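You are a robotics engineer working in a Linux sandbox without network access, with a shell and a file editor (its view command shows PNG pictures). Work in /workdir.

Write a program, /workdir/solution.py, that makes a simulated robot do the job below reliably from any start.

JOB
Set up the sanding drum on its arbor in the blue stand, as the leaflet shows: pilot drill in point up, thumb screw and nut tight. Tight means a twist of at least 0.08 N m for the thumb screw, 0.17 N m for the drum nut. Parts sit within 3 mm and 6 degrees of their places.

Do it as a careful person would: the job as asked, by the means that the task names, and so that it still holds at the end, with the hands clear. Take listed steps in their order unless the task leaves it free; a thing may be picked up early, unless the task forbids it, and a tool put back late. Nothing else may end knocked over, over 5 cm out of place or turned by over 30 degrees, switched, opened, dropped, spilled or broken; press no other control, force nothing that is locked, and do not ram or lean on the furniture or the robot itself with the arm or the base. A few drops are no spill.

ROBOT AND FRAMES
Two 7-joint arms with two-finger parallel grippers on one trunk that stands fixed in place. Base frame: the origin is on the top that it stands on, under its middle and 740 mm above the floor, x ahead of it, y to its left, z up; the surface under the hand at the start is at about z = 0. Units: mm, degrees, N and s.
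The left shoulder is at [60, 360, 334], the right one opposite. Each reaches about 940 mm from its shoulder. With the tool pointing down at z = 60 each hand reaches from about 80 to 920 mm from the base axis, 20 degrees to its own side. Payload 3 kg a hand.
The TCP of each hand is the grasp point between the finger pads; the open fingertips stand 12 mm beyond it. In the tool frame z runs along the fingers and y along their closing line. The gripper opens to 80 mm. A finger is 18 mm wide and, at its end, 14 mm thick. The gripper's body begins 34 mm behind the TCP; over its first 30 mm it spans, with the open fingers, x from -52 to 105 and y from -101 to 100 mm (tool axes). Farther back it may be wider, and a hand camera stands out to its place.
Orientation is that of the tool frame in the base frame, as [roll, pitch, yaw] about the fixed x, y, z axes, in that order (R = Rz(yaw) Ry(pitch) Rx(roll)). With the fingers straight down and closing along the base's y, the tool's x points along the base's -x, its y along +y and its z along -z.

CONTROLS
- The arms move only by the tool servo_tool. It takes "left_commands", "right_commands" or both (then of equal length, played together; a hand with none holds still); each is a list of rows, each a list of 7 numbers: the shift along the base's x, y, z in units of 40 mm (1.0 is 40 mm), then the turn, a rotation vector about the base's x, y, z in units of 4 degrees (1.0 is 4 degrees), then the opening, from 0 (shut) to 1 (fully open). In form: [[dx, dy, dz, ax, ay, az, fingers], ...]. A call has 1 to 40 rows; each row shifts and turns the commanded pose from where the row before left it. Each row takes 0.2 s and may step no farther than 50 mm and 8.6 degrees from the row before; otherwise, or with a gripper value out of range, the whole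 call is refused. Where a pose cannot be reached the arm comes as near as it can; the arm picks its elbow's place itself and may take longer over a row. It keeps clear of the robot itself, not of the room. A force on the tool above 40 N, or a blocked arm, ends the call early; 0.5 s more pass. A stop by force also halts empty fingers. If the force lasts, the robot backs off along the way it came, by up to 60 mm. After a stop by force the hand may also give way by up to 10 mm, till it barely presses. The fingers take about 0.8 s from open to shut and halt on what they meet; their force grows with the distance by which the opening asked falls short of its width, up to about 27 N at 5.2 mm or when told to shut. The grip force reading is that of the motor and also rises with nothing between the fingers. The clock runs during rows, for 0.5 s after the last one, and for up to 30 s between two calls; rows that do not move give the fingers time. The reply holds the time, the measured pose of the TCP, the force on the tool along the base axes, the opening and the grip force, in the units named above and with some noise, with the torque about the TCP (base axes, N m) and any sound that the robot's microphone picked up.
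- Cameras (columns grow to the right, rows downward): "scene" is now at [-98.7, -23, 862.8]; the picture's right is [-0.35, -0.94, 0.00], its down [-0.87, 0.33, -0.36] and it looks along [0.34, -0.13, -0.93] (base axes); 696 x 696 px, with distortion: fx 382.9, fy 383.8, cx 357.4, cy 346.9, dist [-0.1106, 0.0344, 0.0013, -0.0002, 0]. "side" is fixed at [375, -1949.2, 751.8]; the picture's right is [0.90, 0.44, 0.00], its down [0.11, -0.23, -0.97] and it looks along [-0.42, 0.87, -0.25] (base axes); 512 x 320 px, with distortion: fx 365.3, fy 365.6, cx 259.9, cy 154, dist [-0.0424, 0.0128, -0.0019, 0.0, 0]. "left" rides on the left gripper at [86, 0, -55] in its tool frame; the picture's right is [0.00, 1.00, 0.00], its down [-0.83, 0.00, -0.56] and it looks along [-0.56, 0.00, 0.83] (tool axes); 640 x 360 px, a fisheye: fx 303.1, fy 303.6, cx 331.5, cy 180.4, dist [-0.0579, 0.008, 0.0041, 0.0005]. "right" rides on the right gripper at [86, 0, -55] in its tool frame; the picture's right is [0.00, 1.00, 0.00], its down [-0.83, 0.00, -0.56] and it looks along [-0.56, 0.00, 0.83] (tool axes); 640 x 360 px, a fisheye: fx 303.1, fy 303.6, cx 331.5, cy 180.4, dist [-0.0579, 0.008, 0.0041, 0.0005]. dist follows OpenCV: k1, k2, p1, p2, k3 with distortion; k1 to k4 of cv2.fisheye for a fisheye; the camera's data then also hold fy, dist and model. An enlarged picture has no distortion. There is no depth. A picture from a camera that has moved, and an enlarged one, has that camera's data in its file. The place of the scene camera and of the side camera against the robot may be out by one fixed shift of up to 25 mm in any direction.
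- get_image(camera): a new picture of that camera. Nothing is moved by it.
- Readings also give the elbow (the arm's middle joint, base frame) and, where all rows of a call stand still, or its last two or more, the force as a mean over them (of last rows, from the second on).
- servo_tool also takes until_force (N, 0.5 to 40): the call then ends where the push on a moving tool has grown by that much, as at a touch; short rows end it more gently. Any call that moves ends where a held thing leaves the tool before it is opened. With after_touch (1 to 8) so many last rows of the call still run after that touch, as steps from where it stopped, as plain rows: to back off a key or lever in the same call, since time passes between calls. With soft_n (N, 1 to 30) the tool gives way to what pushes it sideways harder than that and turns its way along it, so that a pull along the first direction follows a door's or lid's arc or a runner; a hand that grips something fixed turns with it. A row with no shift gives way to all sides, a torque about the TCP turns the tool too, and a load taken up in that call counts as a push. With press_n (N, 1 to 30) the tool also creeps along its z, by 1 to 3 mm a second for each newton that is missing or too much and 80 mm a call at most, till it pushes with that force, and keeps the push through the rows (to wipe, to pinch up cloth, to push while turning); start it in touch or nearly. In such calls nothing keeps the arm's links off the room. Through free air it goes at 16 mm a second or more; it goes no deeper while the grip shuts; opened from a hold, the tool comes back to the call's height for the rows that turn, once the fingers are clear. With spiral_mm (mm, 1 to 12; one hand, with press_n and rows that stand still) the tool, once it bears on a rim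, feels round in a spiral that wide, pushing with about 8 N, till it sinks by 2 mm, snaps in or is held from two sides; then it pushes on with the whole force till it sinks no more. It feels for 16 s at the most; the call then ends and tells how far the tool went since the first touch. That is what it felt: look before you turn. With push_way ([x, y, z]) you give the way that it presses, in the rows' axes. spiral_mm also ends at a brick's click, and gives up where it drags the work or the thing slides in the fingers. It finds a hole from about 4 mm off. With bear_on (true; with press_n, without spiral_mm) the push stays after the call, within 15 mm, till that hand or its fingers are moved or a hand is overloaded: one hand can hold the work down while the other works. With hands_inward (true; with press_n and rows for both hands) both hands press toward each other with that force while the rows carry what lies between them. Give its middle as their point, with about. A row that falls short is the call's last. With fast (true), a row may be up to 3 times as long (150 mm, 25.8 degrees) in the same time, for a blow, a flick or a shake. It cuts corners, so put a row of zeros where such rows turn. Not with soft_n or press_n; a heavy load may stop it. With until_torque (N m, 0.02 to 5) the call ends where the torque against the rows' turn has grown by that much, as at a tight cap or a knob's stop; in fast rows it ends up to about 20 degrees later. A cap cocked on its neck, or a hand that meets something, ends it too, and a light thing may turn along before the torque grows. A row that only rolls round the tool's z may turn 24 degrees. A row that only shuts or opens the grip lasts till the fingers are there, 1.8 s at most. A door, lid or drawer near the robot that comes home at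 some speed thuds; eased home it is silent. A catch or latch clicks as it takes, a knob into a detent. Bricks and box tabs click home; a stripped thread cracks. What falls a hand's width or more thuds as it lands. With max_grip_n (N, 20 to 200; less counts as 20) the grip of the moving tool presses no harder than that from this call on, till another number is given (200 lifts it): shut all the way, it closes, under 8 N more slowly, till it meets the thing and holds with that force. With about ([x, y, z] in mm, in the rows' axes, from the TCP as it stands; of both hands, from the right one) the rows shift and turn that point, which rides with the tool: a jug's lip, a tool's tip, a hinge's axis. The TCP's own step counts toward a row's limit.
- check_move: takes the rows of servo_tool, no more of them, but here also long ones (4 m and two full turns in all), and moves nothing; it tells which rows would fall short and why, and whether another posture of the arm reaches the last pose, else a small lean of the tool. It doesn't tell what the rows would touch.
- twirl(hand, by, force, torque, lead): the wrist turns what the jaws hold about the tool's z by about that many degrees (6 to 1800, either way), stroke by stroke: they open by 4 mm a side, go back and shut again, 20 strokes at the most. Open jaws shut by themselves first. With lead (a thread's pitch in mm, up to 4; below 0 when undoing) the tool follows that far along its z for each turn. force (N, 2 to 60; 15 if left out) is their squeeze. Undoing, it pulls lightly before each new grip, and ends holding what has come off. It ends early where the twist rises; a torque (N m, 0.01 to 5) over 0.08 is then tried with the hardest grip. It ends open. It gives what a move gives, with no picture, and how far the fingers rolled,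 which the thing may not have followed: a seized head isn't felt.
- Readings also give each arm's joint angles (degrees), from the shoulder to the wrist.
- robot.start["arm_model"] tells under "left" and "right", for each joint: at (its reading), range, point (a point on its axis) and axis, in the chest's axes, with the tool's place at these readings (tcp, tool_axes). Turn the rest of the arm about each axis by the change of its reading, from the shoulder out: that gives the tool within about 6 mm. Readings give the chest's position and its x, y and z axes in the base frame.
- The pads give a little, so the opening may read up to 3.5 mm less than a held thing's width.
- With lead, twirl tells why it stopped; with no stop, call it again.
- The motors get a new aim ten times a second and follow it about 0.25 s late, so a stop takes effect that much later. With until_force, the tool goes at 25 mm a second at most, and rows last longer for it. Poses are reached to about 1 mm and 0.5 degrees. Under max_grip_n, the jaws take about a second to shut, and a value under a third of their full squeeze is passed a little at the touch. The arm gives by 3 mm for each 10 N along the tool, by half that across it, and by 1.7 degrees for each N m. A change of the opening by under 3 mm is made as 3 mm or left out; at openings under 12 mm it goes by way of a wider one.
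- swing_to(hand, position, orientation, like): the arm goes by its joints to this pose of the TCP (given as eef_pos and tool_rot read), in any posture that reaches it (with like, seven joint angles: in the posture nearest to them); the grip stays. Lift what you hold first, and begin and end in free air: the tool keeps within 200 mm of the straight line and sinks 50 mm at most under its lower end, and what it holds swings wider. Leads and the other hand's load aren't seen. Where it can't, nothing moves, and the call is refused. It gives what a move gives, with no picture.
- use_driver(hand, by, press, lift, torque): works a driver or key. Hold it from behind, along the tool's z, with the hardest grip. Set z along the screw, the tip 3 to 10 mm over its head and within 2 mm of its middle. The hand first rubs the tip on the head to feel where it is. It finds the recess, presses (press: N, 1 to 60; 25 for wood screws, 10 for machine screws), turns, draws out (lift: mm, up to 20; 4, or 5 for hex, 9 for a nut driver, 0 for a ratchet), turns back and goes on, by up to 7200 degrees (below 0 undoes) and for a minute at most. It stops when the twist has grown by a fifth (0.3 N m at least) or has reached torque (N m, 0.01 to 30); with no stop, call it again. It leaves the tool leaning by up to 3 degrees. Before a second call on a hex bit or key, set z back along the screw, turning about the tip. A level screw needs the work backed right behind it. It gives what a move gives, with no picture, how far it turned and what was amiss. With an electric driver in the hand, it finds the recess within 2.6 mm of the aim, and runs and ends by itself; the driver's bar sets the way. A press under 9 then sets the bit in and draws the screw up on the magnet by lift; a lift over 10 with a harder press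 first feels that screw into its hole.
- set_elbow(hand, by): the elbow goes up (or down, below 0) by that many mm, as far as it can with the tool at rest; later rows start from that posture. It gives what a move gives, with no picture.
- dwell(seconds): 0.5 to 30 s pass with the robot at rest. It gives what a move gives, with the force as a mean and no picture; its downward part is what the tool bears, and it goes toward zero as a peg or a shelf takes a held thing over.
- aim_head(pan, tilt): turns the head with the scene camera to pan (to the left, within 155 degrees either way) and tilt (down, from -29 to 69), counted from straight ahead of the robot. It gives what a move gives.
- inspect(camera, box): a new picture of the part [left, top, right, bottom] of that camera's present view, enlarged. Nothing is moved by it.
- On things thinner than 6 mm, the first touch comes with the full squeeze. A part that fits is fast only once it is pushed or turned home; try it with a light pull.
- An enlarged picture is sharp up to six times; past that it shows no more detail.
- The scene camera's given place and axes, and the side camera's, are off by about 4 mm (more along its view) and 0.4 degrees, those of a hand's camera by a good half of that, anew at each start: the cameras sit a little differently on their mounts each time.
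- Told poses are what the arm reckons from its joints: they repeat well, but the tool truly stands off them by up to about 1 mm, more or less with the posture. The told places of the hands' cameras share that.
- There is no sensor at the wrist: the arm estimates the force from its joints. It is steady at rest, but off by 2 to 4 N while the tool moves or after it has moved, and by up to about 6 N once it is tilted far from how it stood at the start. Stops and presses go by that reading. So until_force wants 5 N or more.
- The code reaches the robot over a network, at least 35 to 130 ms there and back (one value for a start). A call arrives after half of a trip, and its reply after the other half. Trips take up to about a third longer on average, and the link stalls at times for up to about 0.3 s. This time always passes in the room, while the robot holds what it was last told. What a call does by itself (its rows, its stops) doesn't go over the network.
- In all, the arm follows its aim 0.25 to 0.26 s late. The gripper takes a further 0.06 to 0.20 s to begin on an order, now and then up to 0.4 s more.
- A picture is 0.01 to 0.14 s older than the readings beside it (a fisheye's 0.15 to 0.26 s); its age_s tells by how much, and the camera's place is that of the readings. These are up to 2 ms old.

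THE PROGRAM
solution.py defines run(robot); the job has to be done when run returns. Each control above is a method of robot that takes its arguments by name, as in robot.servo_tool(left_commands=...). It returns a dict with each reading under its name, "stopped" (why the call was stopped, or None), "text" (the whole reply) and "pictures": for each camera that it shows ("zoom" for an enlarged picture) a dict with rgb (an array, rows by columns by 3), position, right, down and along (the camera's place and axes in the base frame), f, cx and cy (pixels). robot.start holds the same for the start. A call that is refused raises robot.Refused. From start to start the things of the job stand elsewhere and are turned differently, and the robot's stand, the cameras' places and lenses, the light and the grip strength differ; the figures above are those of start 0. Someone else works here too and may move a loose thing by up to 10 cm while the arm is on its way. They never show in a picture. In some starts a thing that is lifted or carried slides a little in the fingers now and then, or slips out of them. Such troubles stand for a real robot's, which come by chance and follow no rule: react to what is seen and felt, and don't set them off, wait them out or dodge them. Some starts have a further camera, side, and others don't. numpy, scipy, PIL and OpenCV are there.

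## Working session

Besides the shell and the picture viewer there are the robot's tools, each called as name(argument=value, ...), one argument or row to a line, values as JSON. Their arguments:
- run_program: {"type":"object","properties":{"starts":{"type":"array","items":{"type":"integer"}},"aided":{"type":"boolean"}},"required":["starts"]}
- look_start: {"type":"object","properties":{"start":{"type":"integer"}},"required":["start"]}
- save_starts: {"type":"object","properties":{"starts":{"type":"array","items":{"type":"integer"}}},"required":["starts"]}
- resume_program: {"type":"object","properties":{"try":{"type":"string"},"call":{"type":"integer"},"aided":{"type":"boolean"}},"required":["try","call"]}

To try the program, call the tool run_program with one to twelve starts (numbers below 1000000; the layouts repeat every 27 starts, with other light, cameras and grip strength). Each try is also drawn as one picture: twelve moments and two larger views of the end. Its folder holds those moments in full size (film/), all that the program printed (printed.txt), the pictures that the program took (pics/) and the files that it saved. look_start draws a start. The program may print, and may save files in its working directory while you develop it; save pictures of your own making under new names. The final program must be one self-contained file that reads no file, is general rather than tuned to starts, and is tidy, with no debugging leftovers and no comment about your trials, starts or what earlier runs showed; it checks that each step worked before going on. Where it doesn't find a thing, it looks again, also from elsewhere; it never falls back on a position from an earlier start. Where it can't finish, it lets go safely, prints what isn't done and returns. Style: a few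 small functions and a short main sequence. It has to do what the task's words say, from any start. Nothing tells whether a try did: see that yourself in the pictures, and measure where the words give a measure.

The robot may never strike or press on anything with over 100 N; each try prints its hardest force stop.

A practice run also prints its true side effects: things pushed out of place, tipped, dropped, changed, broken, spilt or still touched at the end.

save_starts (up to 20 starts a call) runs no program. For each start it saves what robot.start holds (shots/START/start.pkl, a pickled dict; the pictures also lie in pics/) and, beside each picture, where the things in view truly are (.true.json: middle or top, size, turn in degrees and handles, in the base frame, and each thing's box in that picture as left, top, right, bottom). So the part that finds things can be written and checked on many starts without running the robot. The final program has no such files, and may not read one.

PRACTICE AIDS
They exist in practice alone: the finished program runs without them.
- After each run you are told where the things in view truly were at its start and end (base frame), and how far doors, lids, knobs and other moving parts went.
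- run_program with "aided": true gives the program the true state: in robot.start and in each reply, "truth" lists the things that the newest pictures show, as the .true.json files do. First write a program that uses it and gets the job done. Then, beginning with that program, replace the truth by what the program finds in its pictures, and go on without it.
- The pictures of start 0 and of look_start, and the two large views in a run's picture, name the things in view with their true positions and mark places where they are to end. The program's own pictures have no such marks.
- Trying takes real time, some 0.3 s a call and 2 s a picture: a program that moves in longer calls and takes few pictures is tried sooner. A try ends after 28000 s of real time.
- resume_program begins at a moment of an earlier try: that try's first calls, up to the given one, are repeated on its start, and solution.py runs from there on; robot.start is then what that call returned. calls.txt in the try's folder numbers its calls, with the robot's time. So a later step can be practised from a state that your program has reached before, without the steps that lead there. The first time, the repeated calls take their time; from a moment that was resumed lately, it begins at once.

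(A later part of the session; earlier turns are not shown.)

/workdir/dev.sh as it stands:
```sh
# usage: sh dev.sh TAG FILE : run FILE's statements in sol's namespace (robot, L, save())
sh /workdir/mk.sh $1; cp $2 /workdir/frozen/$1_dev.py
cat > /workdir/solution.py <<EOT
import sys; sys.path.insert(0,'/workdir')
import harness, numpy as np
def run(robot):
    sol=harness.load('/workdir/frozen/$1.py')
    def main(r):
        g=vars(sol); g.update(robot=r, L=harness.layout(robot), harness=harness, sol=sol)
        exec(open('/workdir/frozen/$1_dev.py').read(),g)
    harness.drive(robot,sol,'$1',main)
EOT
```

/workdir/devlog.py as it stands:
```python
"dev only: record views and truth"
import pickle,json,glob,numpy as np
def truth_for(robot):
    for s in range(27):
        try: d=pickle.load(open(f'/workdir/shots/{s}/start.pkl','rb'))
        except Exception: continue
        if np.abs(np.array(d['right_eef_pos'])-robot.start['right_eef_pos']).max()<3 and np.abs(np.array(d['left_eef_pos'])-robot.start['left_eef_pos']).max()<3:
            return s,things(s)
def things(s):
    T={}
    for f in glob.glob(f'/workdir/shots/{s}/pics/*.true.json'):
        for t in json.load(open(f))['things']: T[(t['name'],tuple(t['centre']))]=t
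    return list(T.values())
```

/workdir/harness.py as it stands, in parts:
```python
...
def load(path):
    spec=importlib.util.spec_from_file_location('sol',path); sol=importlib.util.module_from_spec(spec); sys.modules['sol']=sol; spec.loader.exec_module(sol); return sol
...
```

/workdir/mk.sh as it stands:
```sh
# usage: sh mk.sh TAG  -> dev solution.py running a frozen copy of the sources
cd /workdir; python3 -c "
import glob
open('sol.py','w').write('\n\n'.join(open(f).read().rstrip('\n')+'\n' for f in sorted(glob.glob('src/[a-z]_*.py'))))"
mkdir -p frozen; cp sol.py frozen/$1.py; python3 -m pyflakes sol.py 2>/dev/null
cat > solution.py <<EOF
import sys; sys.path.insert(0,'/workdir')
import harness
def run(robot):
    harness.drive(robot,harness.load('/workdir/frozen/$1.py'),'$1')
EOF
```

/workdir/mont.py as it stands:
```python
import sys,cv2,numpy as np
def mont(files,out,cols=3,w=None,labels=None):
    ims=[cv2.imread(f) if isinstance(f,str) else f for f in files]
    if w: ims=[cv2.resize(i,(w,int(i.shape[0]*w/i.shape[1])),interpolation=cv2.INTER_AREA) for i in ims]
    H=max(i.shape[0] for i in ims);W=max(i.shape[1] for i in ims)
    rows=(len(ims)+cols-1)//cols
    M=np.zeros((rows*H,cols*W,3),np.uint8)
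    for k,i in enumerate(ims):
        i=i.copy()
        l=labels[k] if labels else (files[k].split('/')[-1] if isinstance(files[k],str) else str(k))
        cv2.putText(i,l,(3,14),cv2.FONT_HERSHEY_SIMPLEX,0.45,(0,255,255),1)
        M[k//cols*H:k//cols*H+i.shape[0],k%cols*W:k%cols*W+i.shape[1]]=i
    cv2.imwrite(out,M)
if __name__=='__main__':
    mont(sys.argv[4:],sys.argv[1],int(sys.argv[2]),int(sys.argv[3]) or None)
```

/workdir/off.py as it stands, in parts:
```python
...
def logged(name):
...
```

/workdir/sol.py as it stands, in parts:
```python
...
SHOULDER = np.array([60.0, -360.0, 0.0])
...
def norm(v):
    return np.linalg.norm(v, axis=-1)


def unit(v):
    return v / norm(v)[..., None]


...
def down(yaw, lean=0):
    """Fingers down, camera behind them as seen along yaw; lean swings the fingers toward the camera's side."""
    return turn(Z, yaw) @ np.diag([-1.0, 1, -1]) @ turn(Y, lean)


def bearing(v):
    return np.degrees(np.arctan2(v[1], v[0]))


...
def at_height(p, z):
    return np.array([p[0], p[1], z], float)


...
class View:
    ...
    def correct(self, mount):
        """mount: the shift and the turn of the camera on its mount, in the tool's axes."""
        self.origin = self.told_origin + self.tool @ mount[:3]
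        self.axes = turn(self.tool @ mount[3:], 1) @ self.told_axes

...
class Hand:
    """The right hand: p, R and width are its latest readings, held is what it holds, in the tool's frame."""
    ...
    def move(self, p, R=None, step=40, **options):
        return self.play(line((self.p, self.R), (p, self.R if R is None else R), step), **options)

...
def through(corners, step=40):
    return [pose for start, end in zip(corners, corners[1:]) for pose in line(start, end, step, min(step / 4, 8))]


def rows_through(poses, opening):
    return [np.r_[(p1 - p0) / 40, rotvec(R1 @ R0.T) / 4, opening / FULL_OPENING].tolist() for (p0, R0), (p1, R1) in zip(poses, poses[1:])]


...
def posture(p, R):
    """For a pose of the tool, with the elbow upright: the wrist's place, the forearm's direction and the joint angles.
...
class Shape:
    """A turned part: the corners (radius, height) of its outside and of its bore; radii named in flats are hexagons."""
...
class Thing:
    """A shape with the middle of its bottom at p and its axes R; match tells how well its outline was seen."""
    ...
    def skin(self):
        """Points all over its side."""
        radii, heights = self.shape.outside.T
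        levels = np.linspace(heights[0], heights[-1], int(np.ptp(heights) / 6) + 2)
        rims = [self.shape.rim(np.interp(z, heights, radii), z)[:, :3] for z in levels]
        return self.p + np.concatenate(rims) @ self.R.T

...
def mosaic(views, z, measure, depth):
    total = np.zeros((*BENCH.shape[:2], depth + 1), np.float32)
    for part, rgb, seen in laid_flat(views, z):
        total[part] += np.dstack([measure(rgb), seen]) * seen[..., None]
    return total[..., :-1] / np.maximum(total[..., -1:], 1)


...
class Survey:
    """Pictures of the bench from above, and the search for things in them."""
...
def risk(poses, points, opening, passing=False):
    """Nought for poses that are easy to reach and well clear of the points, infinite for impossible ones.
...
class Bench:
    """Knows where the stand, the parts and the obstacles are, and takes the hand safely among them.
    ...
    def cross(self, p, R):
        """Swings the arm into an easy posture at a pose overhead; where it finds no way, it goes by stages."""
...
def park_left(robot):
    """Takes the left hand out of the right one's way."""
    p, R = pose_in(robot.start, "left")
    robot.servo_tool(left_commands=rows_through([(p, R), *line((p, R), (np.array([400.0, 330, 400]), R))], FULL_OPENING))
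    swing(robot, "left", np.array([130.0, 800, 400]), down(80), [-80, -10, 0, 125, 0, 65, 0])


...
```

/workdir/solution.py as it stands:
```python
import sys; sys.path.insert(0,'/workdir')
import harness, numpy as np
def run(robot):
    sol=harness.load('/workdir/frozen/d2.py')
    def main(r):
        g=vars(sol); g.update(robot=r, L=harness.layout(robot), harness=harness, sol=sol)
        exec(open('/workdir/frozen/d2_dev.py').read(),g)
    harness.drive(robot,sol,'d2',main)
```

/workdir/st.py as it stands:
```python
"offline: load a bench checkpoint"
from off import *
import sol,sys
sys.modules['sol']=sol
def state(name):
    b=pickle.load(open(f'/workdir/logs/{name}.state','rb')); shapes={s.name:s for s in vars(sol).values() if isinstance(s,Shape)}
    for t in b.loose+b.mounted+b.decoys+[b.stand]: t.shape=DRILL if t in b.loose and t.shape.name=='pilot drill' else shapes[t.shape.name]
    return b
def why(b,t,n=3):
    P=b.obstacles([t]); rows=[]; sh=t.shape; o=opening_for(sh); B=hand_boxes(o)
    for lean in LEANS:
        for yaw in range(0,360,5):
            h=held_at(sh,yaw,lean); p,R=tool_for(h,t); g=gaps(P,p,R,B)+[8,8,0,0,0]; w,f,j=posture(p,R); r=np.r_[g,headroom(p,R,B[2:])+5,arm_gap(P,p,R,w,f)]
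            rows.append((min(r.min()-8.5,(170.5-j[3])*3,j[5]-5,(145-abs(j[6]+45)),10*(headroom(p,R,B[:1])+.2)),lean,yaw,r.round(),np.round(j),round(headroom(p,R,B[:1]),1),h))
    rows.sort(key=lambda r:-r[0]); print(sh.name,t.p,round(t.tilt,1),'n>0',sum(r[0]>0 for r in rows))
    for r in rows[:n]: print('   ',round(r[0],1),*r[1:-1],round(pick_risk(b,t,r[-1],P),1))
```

run_program(
  starts=[0,2,5,8,12,15],
  aided=true,
)

```text
start 0: the program ran to its end; ended at 415 s after 223 calls; force stops 0; side effects: none; picture: runs/042_start0/film.png
truly, at the start (base frame, mm): sanding arbor middle [303.0, -89.0, 55.0], turned -177.0 degrees; pilot drill middle [305.0, 60.0, 59.0], turned 90.0 degrees; wide washer middle [394.0, 79.0, 2.0], turned 88.0 degrees; rubber ring middle [296.0, -218.0, 6.0], turned 103.0 degrees; rubber ring middle [267.0, -367.0, 6.0], turned -67.0 degrees; rubber ring middle [440.0, -320.0, 6.0], turned -71.0 degrees; sanding sleeve middle [197.0, -221.0, 18.0], turned -137.0 degrees; brass washer middle [159.0, 123.0, 2.0], turned -140.0 degrees; thumb screw middle [305.0, 10.0, 34.0], turned 90.0 degrees; drum nut middle [411.0, -397.0, 6.0], turned 86.0 degrees; leaflet middle [595.0, -138.0, 133.0], turned -94.0 degrees; spur plate middle [442.0, 290.0, 14.0], turned -90.0 degrees
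truly, at the end (base frame, mm): sanding arbor middle [498.0, -411.0, 55.0], turned -147.0 degrees; pilot drill middle [221.0, 56.0, 3.0], turned -112.0 degrees; wide washer middle [394.0, 79.0, 2.0], turned 88.0 degrees; rubber ring middle [296.0, -218.0, 6.0], turned 103.0 degrees; rubber ring middle [156.0, -11.0, 6.0], turned 54.0 degrees; rubber ring middle [440.0, -320.0, 6.0], turned -71.0 degrees; sanding sleeve middle [228.0, 148.0, 18.0], turned -127.0 degrees; brass washer middle [159.0, 123.0, 2.0], turned -140.0 degrees; thumb screw middle [233.0, 94.0, 12.0], turned 125.0 degrees; drum nut middle [181.0, 21.0, 6.0], turned 131.0 degrees; inner plate middle [355.0, 290.0, 14.0], turned -90.0 degrees; inner plate middle [280.0, 290.0, 14.0], turned -90.0 degrees; spur plate middle [442.0, 290.0, 14.0], turned -90.0 degrees; chain roller middle [250.0, 429.0, 13.0], turned 90.0 degrees; lock collar middle [465.0, 417.0, 6.0], turned 90.0 degrees; chain roller middle [250.0, 493.0, 13.0], turned 90.0 degrees
/workdir/logs/d2_0

start 2: the program ran to its end; ended at 407 s after 214 calls; force stops 0; side effects: none; picture: runs/042_start2/film.png
truly, at the start (base frame, mm): sanding arbor middle [275.0, -83.0, 55.0], turned 160.0 degrees; pilot drill middle [305.0, 60.0, 59.0], turned 90.0 degrees; wide washer middle [396.0, 136.0, 2.0], turned 81.0 degrees; rubber ring middle [292.0, -241.0, 6.0], turned -49.0 degrees; rubber ring middle [156.0, -154.0, 6.0], turned 82.0 degrees; rubber ring middle [440.0, -94.0, 6.0], turned 6.0 degrees; sanding sleeve middle [255.0, -146.0, 18.0], turned -97.0 degrees; brass washer middle [449.0, -197.0, 2.0], turned 118.0 degrees; thumb screw middle [305.0, 10.0, 34.0], turned 90.0 degrees; drum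 nut middle [433.0, -291.0, 6.0], turned -2.0 degrees; leaflet middle [616.0, -42.0, 133.0], turned -89.0 degrees; spur plate middle [442.0, 290.0, 14.0], turned -90.0 degrees; inner plate middle [355.0, 290.0, 14.0], turned -90.0 degrees
truly, at the end (base frame, mm): sanding arbor middle [182.0, 81.0, 55.0], turned 159.0 degrees; pilot drill middle [170.0, -73.0, 3.0], turned -29.0 degrees; wide washer middle [396.0, 136.0, 2.0], turned 81.0 degrees; rubber ring middle [292.0, -241.0, 6.0], turned -49.0 degrees; rubber ring middle [440.0, -94.0, 6.0], turned 6.0 degrees; sanding sleeve middle [553.0, -377.0, 18.0], turned -7.0 degrees; brass washer middle [449.0, -197.0, 2.0], turned 118.0 degrees; thumb screw middle [273.0, 58.0, 12.0], turned 98.0 degrees; drum nut middle [515.0, -402.0, 6.0], turned -60.0 degrees; inner plate middle [355.0, 290.0, 14.0], turned -90.0 degrees; inner plate middle [280.0, 290.0, 14.0], turned -90.0 degrees; spur plate middle [442.0, 290.0, 14.0], turned -90.0 degrees; chain roller middle [250.0, 429.0, 13.0], turned 90.0 degrees; lock collar middle [465.0, 417.0, 6.0], turned 90.0 degrees; chain roller middle [250.0, 493.0, 13.0], turned 90.0 degrees; lock collar middle [465.0, 475.0, 6.0], turned 90.0 degrees
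/workdir/logs/d2_2

start 5: the program ran to its end; ended at 373 s after 211 calls; force stops 0; side effects: none; picture: runs/042_start5/film.png
truly, at the start (base frame, mm): sanding arbor middle [148.0, 57.0, 55.0], turned -18.0 degrees; pilot drill middle [305.0, 60.0, 59.0], turned 90.0 degrees; wide washer middle [432.0, 137.0, 14.0], turned 97.0 degrees; rubber ring middle [480.0, -93.0, 6.0], turned -51.0 degrees; rubber ring middle [333.0, -344.0, 6.0], turned -149.0 degrees; rubber ring middle [401.0, -378.0, 6.0], turned 25.0 degrees; sanding sleeve middle [490.0, -186.0, 18.0], turned -8.0 degrees; brass washer middle [398.0, -241.0, 2.0], turned -85.0 degrees; thumb screw middle [305.0, 10.0, 34.0], turned 90.0 degrees; drum nut middle [344.0, -267.0, 6.0], turned -74.0 degrees; spur plate middle [442.0, 290.0, 14.0], turned -90.0 degrees; leaflet middle [639.0, -135.0, 133.0], turned -90.0 degrees; inner plate middle [355.0, 290.0, 14.0], turned -90.0 degrees; lock collar middle [465.0, 417.0, 6.0], turned 90.0 degrees; inner plate middle [280.0, 290.0, 14.0], turned -90.0 degrees
truly, at the end (base frame, mm): sanding arbor middle [299.0, -50.0, 16.0], turned -9.0 degrees; pilot drill middle [51.0, 105.0, 3.0], turned 94.0 degrees; wide washer middle [432.0, 137.0, 14.0], turned 97.0 degrees; rubber ring middle [480.0, -93.0, 6.0], turned -51.0 degrees; rubber ring middle [333.0, -344.0, 6.0], turned -149.0 degrees; rubber ring middle [212.0, 141.0, 6.0], turned 74.0 degrees; sanding sleeve middle [483.0, -302.0, 23.0], turned -7.0 degrees; brass washer middle [398.0, -241.0, 2.0], turned -85.0 degrees; thumb screw middle [244.0, 24.0, 9.0], turned 100.0 degrees; drum nut middle [490.0, -331.0, 6.0], turned -50.0 degrees; inner plate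 middle [355.0, 290.0, 14.0], turned -90.0 degrees; inner plate middle [280.0, 290.0, 14.0], turned -90.0 degrees; spur plate middle [442.0, 290.0, 14.0], turned -90.0 degrees; chain roller middle [250.0, 429.0, 13.0], turned 90.0 degrees; lock collar middle [465.0, 417.0, 6.0], turned 90.0 degrees; chain roller middle [250.0, 493.0, 13.0], turned 90.0 degrees
/workdir/logs/d2_5

start 8: the program ran to its end; ended at 393 s after 206 calls; force stops 0; side effects: none; picture: runs/042_start8/film.png
truly, at the start (base frame, mm): sanding arbor middle [624.0, 168.0, 55.0], turned 149.0 degrees; pilot drill middle [305.0, 110.0, 59.0], turned 90.0 degrees; wide washer middle [499.0, 157.0, 2.0], turned 71.0 degrees; rubber ring middle [419.0, -241.0, 6.0], turned -155.0 degrees; rubber ring middle [183.0, -83.0, 6.0], turned -107.0 degrees; rubber ring middle [333.0, -197.0, 6.0], turned -164.0 degrees; sanding sleeve middle [404.0, -354.0, 18.0], turned 84.0 degrees; brass washer middle [408.0, -261.0, 10.0], turned -75.0 degrees; thumb screw middle [305.0, 60.0, 34.0], turned 90.0 degrees; drum nut middle [464.0, -88.0, 6.0], turned 15.0 degrees; leaflet middle [640.0, -106.0, 133.0], turned -92.0 degrees; spur plate middle [442.0, 340.0, 14.0], turned -90.0 degrees; inner plate middle [355.0, 340.0, 14.0], turned -90.0 degrees; inner plate middle [280.0, 340.0, 14.0], turned -90.0 degrees; lock collar middle [465.0, 467.0, 6.0], turned 90.0 degrees
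truly, at the end (base frame, mm): sanding arbor middle [83.0, -25.0, 16.0], turned 167.0 degrees; pilot drill middle [163.0, -17.0, 11.0], turned -19.0 degrees; wide washer middle [499.0, 157.0, 2.0], turned 71.0 degrees; rubber ring middle [419.0, -241.0, 6.0], turned -155.0 degrees; rubber ring middle [174.0, 31.0, 6.0], turned -102.0 degrees; rubber ring middle [333.0, -197.0, 6.0], turned -164.0 degrees; sanding sleeve middle [513.0, -355.0, 18.0], turned 85.0 degrees; brass washer middle [408.0, -261.0, 10.0], turned -75.0 degrees; thumb screw middle [244.0, 55.0, 7.0], turned 78.0 degrees; drum nut middle [132.0, 147.0, 6.0], turned -26.0 degrees; inner plate middle [280.0, 340.0, 14.0], turned -90.0 degrees; inner plate middle [355.0, 340.0, 14.0], turned -90.0 degrees; spur plate middle [442.0, 340.0, 14.0], turned -90.0 degrees; chain roller middle [250.0, 479.0, 13.0], turned 90.0 degrees; lock collar middle [465.0, 467.0, 6.0], turned 90.0 degrees; chain roller middle [250.0, 543.0, 13.0], turned 90.0 degrees
9, in views
    first = self.view(point, radius, slope=slope)
  File "/workdir/frozen/d2.py", line 685, in view
    self.go(*best[1:])
    ~~~~~~~^^^^^^^^^^^
  File "/workdir/frozen/d2.py", line 633, in go
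    raise Failed("the arm does not reach its aim")
sol.Failed: the arm does not reach its aim

/workdir/logs/d2_8

start 12: the program ran to its end; ended at 413 s after 227 calls; force stops 0; side effects: none; picture: runs/042_start12/film.png
truly, at the start (base frame, mm): sanding arbor middle [166.0, -10.0, 55.0], turned 50.0 degrees; pilot drill middle [255.0, 110.0, 59.0], turned 90.0 degrees; wide washer middle [385.0, 121.0, 14.0], turned 83.0 degrees; rubber ring middle [324.0, 16.0, 6.0], turned -154.0 degrees; rubber ring middle [423.0, -186.0, 6.0], turned -43.0 degrees; rubber ring middle [242.0, -298.0, 6.0], turned 78.0 degrees; sanding sleeve middle [198.0, -84.0, 18.0], turned 11.0 degrees; brass washer middle [373.0, -276.0, 2.0], turned 92.0 degrees; thumb screw middle [255.0, 60.0, 34.0], turned 90.0 degrees; drum nut middle [442.0, -50.0, 6.0], turned -51.0 degrees; leaflet middle [589.0, -85.0, 133.0], turned -90.0 degrees; spur plate middle [392.0, 340.0, 14.0], turned -90.0 degrees
truly, at the end (base frame, mm): sanding arbor middle [117.0, 61.0, 16.0], turned -173.0 degrees; pilot drill middle [123.0, -33.0, 3.0], turned -82.0 degrees; wide washer middle [385.0, 121.0, 14.0], turned 83.0 degrees; rubber ring middle [324.0, 16.0, 6.0], turned -154.0 degrees; rubber ring middle [166.0, 151.0, 14.0], turned -53.0 degrees; rubber ring middle [242.0, -298.0, 6.0], turned 78.0 degrees; sanding sleeve middle [418.0, -409.0, 18.0], turned 49.0 degrees; brass washer middle [373.0, -276.0, 2.0], turned 92.0 degrees; thumb screw middle [175.0, 81.0, 9.0], turned 70.0 degrees; drum nut middle [155.0, 161.0, 6.0], turned -25.0 degrees; inner plate middle [305.0, 340.0, 14.0], turned -90.0 degrees; inner plate middle [230.0, 340.0, 14.0],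 turned -90.0 degrees; spur plate middle [392.0, 340.0, 14.0], turned -90.0 degrees; chain roller middle [200.0, 479.0, 13.0], turned 90.0 degrees; lock collar middle [415.0, 467.0, 6.0], turned 90.0 degrees; lock collar middle [415.0, 525.0, 6.0], turned 90.0 degrees
               ~~~~~~~~~^^^^^^^^^^^^^^^^^^^^^^^^^^^^^^^^^^^^^
  File "/workdir/frozen/d2.py", line 685, in view
    self.go(*best[1:])
    ~~~~~~~^^^^^^^^^^^
  File "/workdir/frozen/d2.py", line 633, in go
    raise Failed("the arm does not reach its aim")
sol.Failed: the arm does not reach its aim

/workdir/logs/d2_12

start 15: the program ran to its end; ended at 382 s after 209 calls; force stops 0; side effects: none; picture: runs/042_start15/film.png
truly, at the start (base frame, mm): sanding arbor middle [440.0, -114.0, 55.0], turned 4.0 degrees; pilot drill middle [305.0, 60.0, 59.0], turned 90.0 degrees; wide washer middle [433.0, 110.0, 14.0], turned 86.0 degrees; rubber ring middle [427.0, -400.0, 6.0], turned 105.0 degrees; rubber ring middle [283.0, -331.0, 6.0], turned -159.0 degrees; rubber ring middle [503.0, 58.0, 6.0], turned 172.0 degrees; sanding sleeve middle [264.0, -252.0, 18.0], turned -153.0 degrees; brass washer middle [397.0, -277.0, 2.0], turned -59.0 degrees; thumb screw middle [305.0, 10.0, 34.0], turned 90.0 degrees; drum nut middle [313.0, -57.0, 6.0], turned 110.0 degrees; leaflet middle [643.0, -164.0, 133.0], turned -88.0 degrees; spur plate middle [442.0, 290.0, 14.0], turned -90.0 degrees
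truly, at the end (base frame, mm): sanding arbor middle [157.0, 129.0, 55.0], turned 4.0 degrees; pilot drill middle [217.0, 79.0, 3.0], turned 35.0 degrees; wide washer middle [433.0, 110.0, 14.0], turned 86.0 degrees; rubber ring middle [427.0, -400.0, 6.0], turned 105.0 degrees; rubber ring middle [283.0, -331.0, 6.0], turned -159.0 degrees; rubber ring middle [212.0, -22.0, 6.0], turned 170.0 degrees; sanding sleeve middle [539.0, -427.0, 18.0], turned -155.0 degrees; brass washer middle [397.0, -277.0, 2.0], turned -59.0 degrees; thumb screw middle [163.0, 42.0, 12.0], turned 103.0 degrees; drum nut middle [156.0, 173.0, 6.0], turned 131.0 degrees; inner plate middle [355.0, 290.0, 14.0], turned -90.0 degrees; inner plate middle [280.0, 290.0, 14.0], turned -90.0 degrees; spur plate middle [442.0, 290.0, 14.0], turned -90.0 degrees; chain roller middle [250.0, 429.0, 13.0], turned 90.0 degrees; lock collar middle [465.0, 417.0, 6.0], turned 90.0 degrees; chain roller middle [250.0, 493.0, 13.0], turned 90.0 degrees
/workdir/logs/d2_15
```

```bash
cd /workdir && ls logs | grep "d2_.*state" | tr '\n' ' '; grep -h "short \[" logs/d2_*.txt | cut -c1-220; cat > lyd.py <<'EOF'
"surveys with dropped things"
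from st import *
import glob,re
def surveys(tag):
    V,T=logged(tag); b=state(sorted(glob.glob(f'/workdir/logs/{tag}_c*.state'),key=lambda f:int(re.findall(r'_c(\d+)',f)[-1]))[0].split('/')[-1][:-6])
    ns=[n for n in sorted(V) if abs(V[n].p[2]-375)<12 and V[n].rgb.shape[0]>0 and abs(V[n].tool[2,2]+.985)<.005 and abs(V[n].tool[1,0])>.95]
    out=[]
    for k in range(0,len(ns)-11,12):
        vs=[V[n] for n in ns[k:k+12]]
        for v in vs: v.correct(b.hand.mount)
        out.append(vs)
    return b,out
def truth(vs):
    D={}
    for v in vs:
        for t in v.truth: D[(t['name'],tuple(t['centre']))]=t
    return list(D.values())
EOF
python3 - <<'EOF'
import sys; sys.argv=['x.py']
from lyd import *
ims=[]
for s in (0,2,5,8,12,15):
    b,S=surveys(f'd2_{s}'); vs=S[1]; print(s,len(S),[(t['name'].split()[-1],t['tilt']) for t in truth(vs) if t['tilt']>3 and t['name']!='leaflet'])
    im=mosaic(vs,3,lambda rgb:rgb,3).astype(np.uint8)[...,::-1][60:460,650:1050]
    ims.append(im[::-1,::-1].copy())
mont(ims,'v/a.png',3,520)
EOF
```

```text
d2_0_c201.state d2_0_c223.state d2_0_c43.state d2_12_c206.state d2_12_c43.state d2_15_c187.state d2_15_c209.state d2_15_c43.state d2_2_c192.state d2_2_c214.state d2_2_c43.state d2_5_c189.state d2_5_c211.state d2_5_c43.state d2_8_c187.state d2_8_c43.state 184s c101 v31 short [ -5.54 -17.16  97.07] [-0.04 -0.15 -0.07] [72.99 39.11 0 77.21 -1.30 103.86 -1.93] F [ 0.9  1.4 -1. ] M [-0.18  0.07  0.02] [70.60 31.30 3.20 75.70 -2.40 113.20 -1.30]
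116s c66 v23 short [  4.65  -9.02 154.99] [ 0.15 -0.28  0.1 ] [82.45 15.09 0 130.48 -0.32 35.26 72.70] F [-0.1  0.9  0.7] M [-0.11  0.12 -0.1 ] [76.50 -1.20 5.30 125.60 0.20 56.00 71.70]
120s c69 v23 short [ -1.2    0.03 215.5 ] [-0.05  0.3  -0.3 ] [79.52 25.38 0 130.50 -0.34 35.25 69.80] F [-1.1  0.9  1.6] M [-0.09 -0.05 -0.01] [72.90 0.60 6.80 126.70 -0.70 52.90 69.90]
124s c72 v23 short [ -0.2   -0.47 211.3 ] [-0.18 -0.13  0.2 ] [79.52 25.38 0 130.50 -0.34 35.25 69.80] F [-1.7 -1.8 -0.2] M [ 0.19 -0.05  0.06] [74.80 0.80 4.80 127.10 -0.10 52.20 69.80]
128s c75 v23 short [ -0.5    0.63 225.4 ] [-0.13  0.18 -0.2 ] [79.52 25.38 0 130.50 -0.34 35.25 69.80] F [ 1.5 -1.3  1.6] M [ 0.04  0.25 -0.03] [74.90 0.00 4.80 125.80 -0.40 54.40 69.70]
355s c201 v55 short [ 1.84 -8.86  7.51] [ 1.51 -0.06 -0.65] [70.02 29.62 0 99.83 4.39 35.85 -13.14] F [-1.5 -1.1  2.6] M [-0.04 -0.14  0.02] [-88.00 -30.80 154.70 99.60 22.80 40.60 -25.20]
413s c227 v70 short [23.08 -8.43  0.41] [ -0.19  -0.12 -38.15] [73.34 32.30 0 94.54 -12.47 41.23 41.72] F [ 0.1 -0.5  0.4] M [ 0.06 -0.05  0.14] [57.30 32.10 14.30 97.10 -8.20 36.90 -3.70]
393s c206 v69 short [ 22.08 -20.18  33.11] [ 5.23 -0.23 -1.97] [71.68 29.22 0 100.50 3.70 35.48 -10.99] F [-1.8 -1.1 -1.1] M [ 0.18 -0.07  0.1 ] [36.80 32.40 38.40 96.90 -23.80 49.00 1.40]
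0 3 [('drill', 90), ('ring', 180), ('screw', 180)]
2 3 [('drill', 90), ('ring', 180), ('screw', 109)]
5 3 [('arbor', 82), ('drill', 90), ('sleeve', 17), ('screw', 90)]
8 3 [('arbor', 82), ('drill', 82), ('washer', 31), ('screw', 64)]
12 3 [('arbor', 82), ('drill', 90), ('ring', 33), ('screw', 90)]
15 3 [('drill', 90), ('screw', 180)]
```

View /workdir/v/a.png

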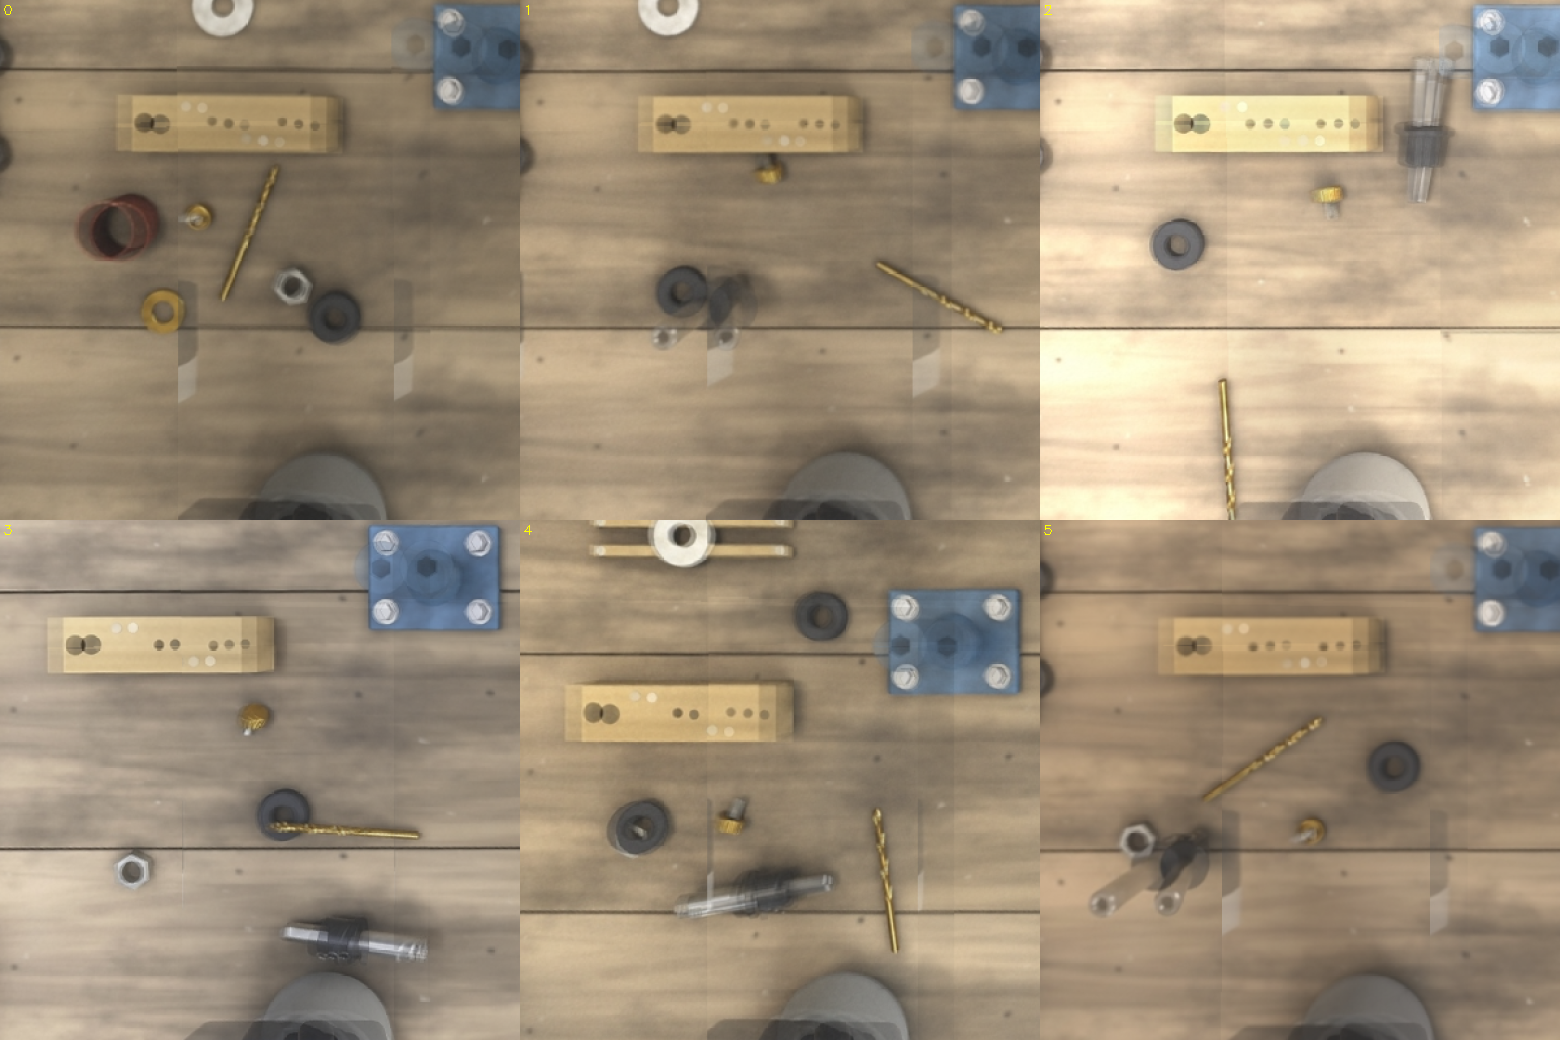

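```bash
cd /workdir && cat > /tmp/reach.py <<'EOF'
import pickle
rng=np.random.default_rng(L)
park_left(robot); bench=Bench(Hand(robot)); hand=bench.hand
hand.move(np.array([400,hand.p[1],380])); bench.go(np.array([330,-100,295.]),down(40)); out=[]
while len(out)<500:
    p=np.array([rng.uniform(40,330),rng.uniform(-200,330),rng.choice([14,30,100,200])]); R=down(rng.uniform(0,360),rng.uniform(-20,50))
    if risk([(p,R)],ROBOT,40)>6: continue
    up=at_height(p,295); up[0]=max(up[0],250); way=[(hand.p,hand.R)]
    a=posture(p,R)[2][6]; mid=down(bearing(up-SHOULDER)-a/2)
    way+=[(up,mid),(up,R),(p,R)]
    t=robot.check_move(right_commands=rows_through(way,40))['text']; out.append((p,R,t))
pickle.dump(out,open(f'/workdir/data/reach_{L}.pkl','wb'))
EOF
sh dev.sh x2 /tmp/reach.py
```

```text
(no output)
```

run_program(
  starts=[0],
)

```text
start 0: the program ran to its end; ended at 54 s after 506 calls; force stops 0; side effects: none; picture: runs/043_start0/film.png
truly, at the start (base frame, mm): sanding arbor middle [303.0, -89.0, 55.0], turned -177.0 degrees; pilot drill middle [305.0, 60.0, 59.0], turned 90.0 degrees; wide washer middle [394.0, 79.0, 2.0], turned 88.0 degrees; rubber ring middle [296.0, -218.0, 6.0], turned 103.0 degrees; rubber ring middle [267.0, -367.0, 6.0], turned -67.0 degrees; rubber ring middle [440.0, -320.0, 6.0], turned -71.0 degrees; sanding sleeve middle [197.0, -221.0, 18.0], turned -137.0 degrees; brass washer middle [159.0, 123.0, 2.0], turned -140.0 degrees; thumb screw middle [305.0, 10.0, 34.0], turned 90.0 degrees; drum nut middle [411.0, -397.0, 6.0], turned 86.0 degrees; leaflet middle [595.0, -138.0, 133.0], turned -94.0 degrees; spur plate middle [442.0, 290.0, 14.0], turned -90.0 degrees
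truly, at the end (base frame, mm): sanding arbor middle [303.0, -89.0, 55.0], turned -177.0 degrees; pilot drill middle [305.0, 60.0, 59.0], turned 90.0 degrees; wide washer middle [394.0, 79.0, 2.0], turned 88.0 degrees; rubber ring middle [296.0, -218.0, 6.0], turned 103.0 degrees; rubber ring middle [267.0, -367.0, 6.0], turned -67.0 degrees; rubber ring middle [440.0, -320.0, 6.0], turned -71.0 degrees; sanding sleeve middle [197.0, -221.0, 18.0], turned -137.0 degrees; brass washer middle [159.0, 123.0, 2.0], turned -140.0 degrees; thumb screw middle [305.0, 10.0, 34.0], turned 90.0 degrees; drum nut middle [411.0, -397.0, 6.0], turned 86.0 degrees; leaflet middle [595.0, -138.0, 133.0], turned -94.0 degrees; pin link middle [265.0, 760.0, 29.0], turned -90.0 degrees; chain roller middle [250.0, 621.0, 13.0], turned 90.0 degrees
/workdir/logs/x2_0
```

```bash
cd /workdir && python3 - <<'EOF'
import pickle,re,collections
D=pickle.load(open('data/reach_0.pkl','rb'))
C=collections.Counter(re.sub(r'-?\d+(\.\d+)?','#',t)[:260] for p,R,t in D)
for k,v in C.most_common(8): print(v,k)
EOF
```

```text
428 every row is in reach
17 right hand would fall short: row #, #, # (row #: the arm would meet the other arm; short by # mm and # degrees; another posture of the arm reaches the last pose)
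17 right hand would fall short: row #, # (row #: the arm would meet the other arm; short by # mm and # degrees; another posture of the arm reaches the last pose)
9 right hand would fall short: row # (row #: the arm would meet the other arm; short by # mm and # degrees; another posture of the arm reaches the last pose)
9 right hand would fall short: row #, #, # (row #: the arm would meet the other arm; short by # mm and # degrees; no clear posture reaches the last pose from here; it does with the tool turned by [#, #, #] degrees about the base axes)
9 right hand would fall short: row # (row #: the arm would meet the other arm; short by # mm and # degrees; no clear posture reaches the last pose from here; it does with the tool turned by [#, #, #] degrees about the base axes)
6 right hand would fall short: row #, # (row #: the arm would meet the other arm; short by # mm and # degrees; no clear posture reaches the last pose from here; it does with the tool turned by [#, #, #] degrees about the base axes)
1 right hand would fall short: row # (row #: the arm would meet the robot's body; short by # mm and # degrees; another posture of the arm reaches the last pose)
```

View /workdir/start0/pics/000_side.png

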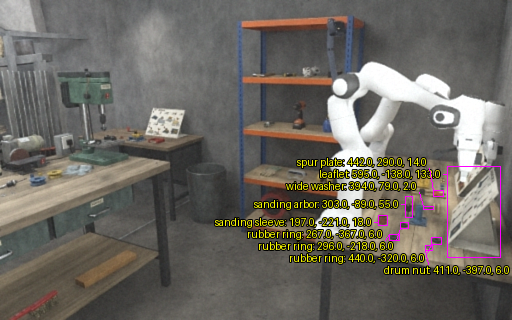

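```bash
cd /workdir && python3 - <<'EOF'
import sys; sys.argv=['x.py']
from off import *
D=pickle.load(open('data/reach_0.pkl','rb'))
im=np.full((500,700,3),255,np.uint8); im2=im.copy()
def uv(p): return int(450-p[1]),int(450-p[0])
for I in (im,im2):
    cv2.circle(I,uv([0,0]),55,(0,0,0)); cv2.circle(I,uv([48,360]),88,(0,0,0))
import re
for p,R,t in D:
    w=posture(p,R)[0]; bad='short' in t; last=bad and 'last pose' in t
    c=(0,160,0) if not bad else (255,0,0) if 'other arm' not in t else (0,0,255)
    cv2.circle(im,uv(p),3+int(p[2]>90)*2,c,-1); cv2.circle(im2,uv(w),3+int(p[2]>90)*2,c,-1)
    if bad and w[1]<60: print(p.round(),w.round(),t[29:130])
mont([im,im2],'v/a.png',2,700)
EOF
```

```text
[ 40. 135. 100.] [ 46.  53. 310.] row 3 (row 3: the arm would meet the robot's body; short by 10.0 mm and 0.0 degrees; another posture 
[ 283. -113.   30.] [ 178. -195.  211.] row 3 (row 3: joint 4 at its end (1 is at the shoulder); short by 265.0 mm and 0.0 degrees; another p
[245. -95.  30.] [ 205. -195.  228.] row 2, 3 (row 2: the arm would meet the robot's body; short by 0.0 mm and 28.0 degrees; another postu
[ 282. -129.   14.] [ 200. -244.  189.] row 3 (row 3: joint 2, 4 at its end (1 is at the shoulder); short by 199.0 mm and 0.0 degrees; anothe
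```

View /workdir/v/a.png

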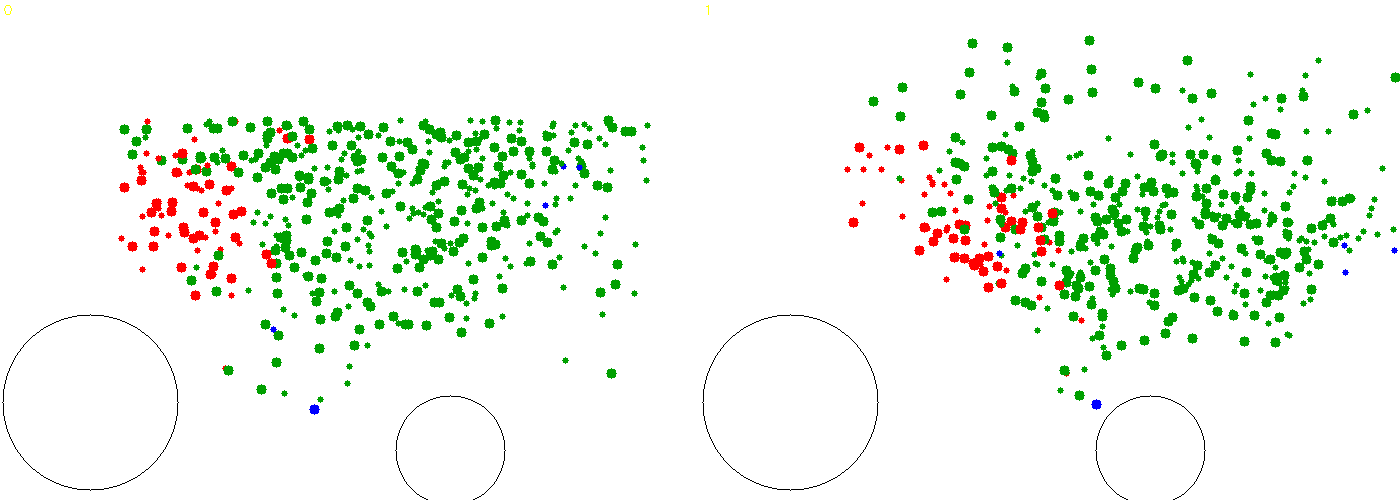

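```bash
cd /workdir
python3 - <<'EOF'
import sys; sys.argv=['x.py']
from lyd import *
D=pickle.load(open('data/reach_0.pkl','rb'))
import sol
src=open('sol.py').read()
def ag(points,p,R,wrist,forearm):
    side = unit(np.cross(p - wrist, R[:, 2]))
    balls = wrist + np.array([65 * side, -65 * side, 0 * side, -90 * forearm, -180 * forearm])
    near = points[(points[:, :2].max(1) > 150) & (norm(points - wrist) < 270)]
    return min(norm(near[:, None] - balls).min(initial=999), balls[:, 2].min()) - 58
sol.arm_gap=ag
for Rh,z0 in ((88,150),(120,150),(140,150),(160,150),(140,250),(160,250)):
    P=Thing(Shape('a',[(88,0),(88,z0-50),(Rh,z0),(Rh,650)]),SHOULDER*[.8,-1,1]).skin()[::5]; C=np.zeros((2,2),int)
    for p,R,t in D:
        if p[1]<50: continue
        up=at_height(p,295); up[0]=max(up[0],250); 
        C[int('other arm' in t),int(sol.risk(through([(up,R),(p,R)]),P,40)==np.inf)]+=1
    print(Rh,z0,C.tolist())
# colours of fallen things
for s in (0,2,5,8,12,15):
    b,S=surveys(f'd2_{s}'); vs=S[1]; sv=Survey(vs); out=[]
    for t in truth(vs):
        if t['name'] in ('pilot drill','thumb screw','sanding arbor') and t['tilt']>45:
            c=np.array(t['centre'],float); M=mosaic(vs,c[2],colours,3)-sv.wood; i,j=int(c[0]+60),int(c[1]+800)
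            out.append(f"{t['name'].split()[-1]} t{t['tilt']} y{t['yaw']:.0f} {M[i-1:i+2,j-1:j+2].mean((0,1))}")
    print(s,*out)
EOF
```

```text
88 150 [[203, 4], [58, 9]]
120 150 [[185, 22], [26, 41]]
140 150 [[170, 37], [7, 60]]
160 150 [[143, 64], [1, 66]]
140 250 [[174, 33], [7, 60]]
160 250 [[147, 60], [2, 65]]
0 drill t90 y-112 [-0.12  0.04  0.23] screw t180 y125 [ 0.27 -0.08 -0.11]
2 drill t90 y-29 [-0.26  0.05  0.26] screw t109 y98 [-0.2  -0.04 -0.04]
5 arbor t82 y-9 [-0.44 -0.09 -0.17] drill t90 y94 [-0.25  0.07  0.3 ] screw t90 y100 [-0.17 -0.05  0.01]
8 arbor t82 y167 [-0.63 -0.09 -0.19] drill t82 y-19 [-0.12  0.06  0.37] screw t64 y78 [-0.08  0.07  0.43]
12 arbor t82 y-173 [-0.2  -0.09 -0.15] drill t90 y-82 [-0.27  0.07  0.29] screw t90 y70 [ 0.12 -0.09 -0.12]
15 drill t90 y35 [-0.43  0.08  0.22] screw t180 y103 [-0.15 -0.02 -0.01]
```

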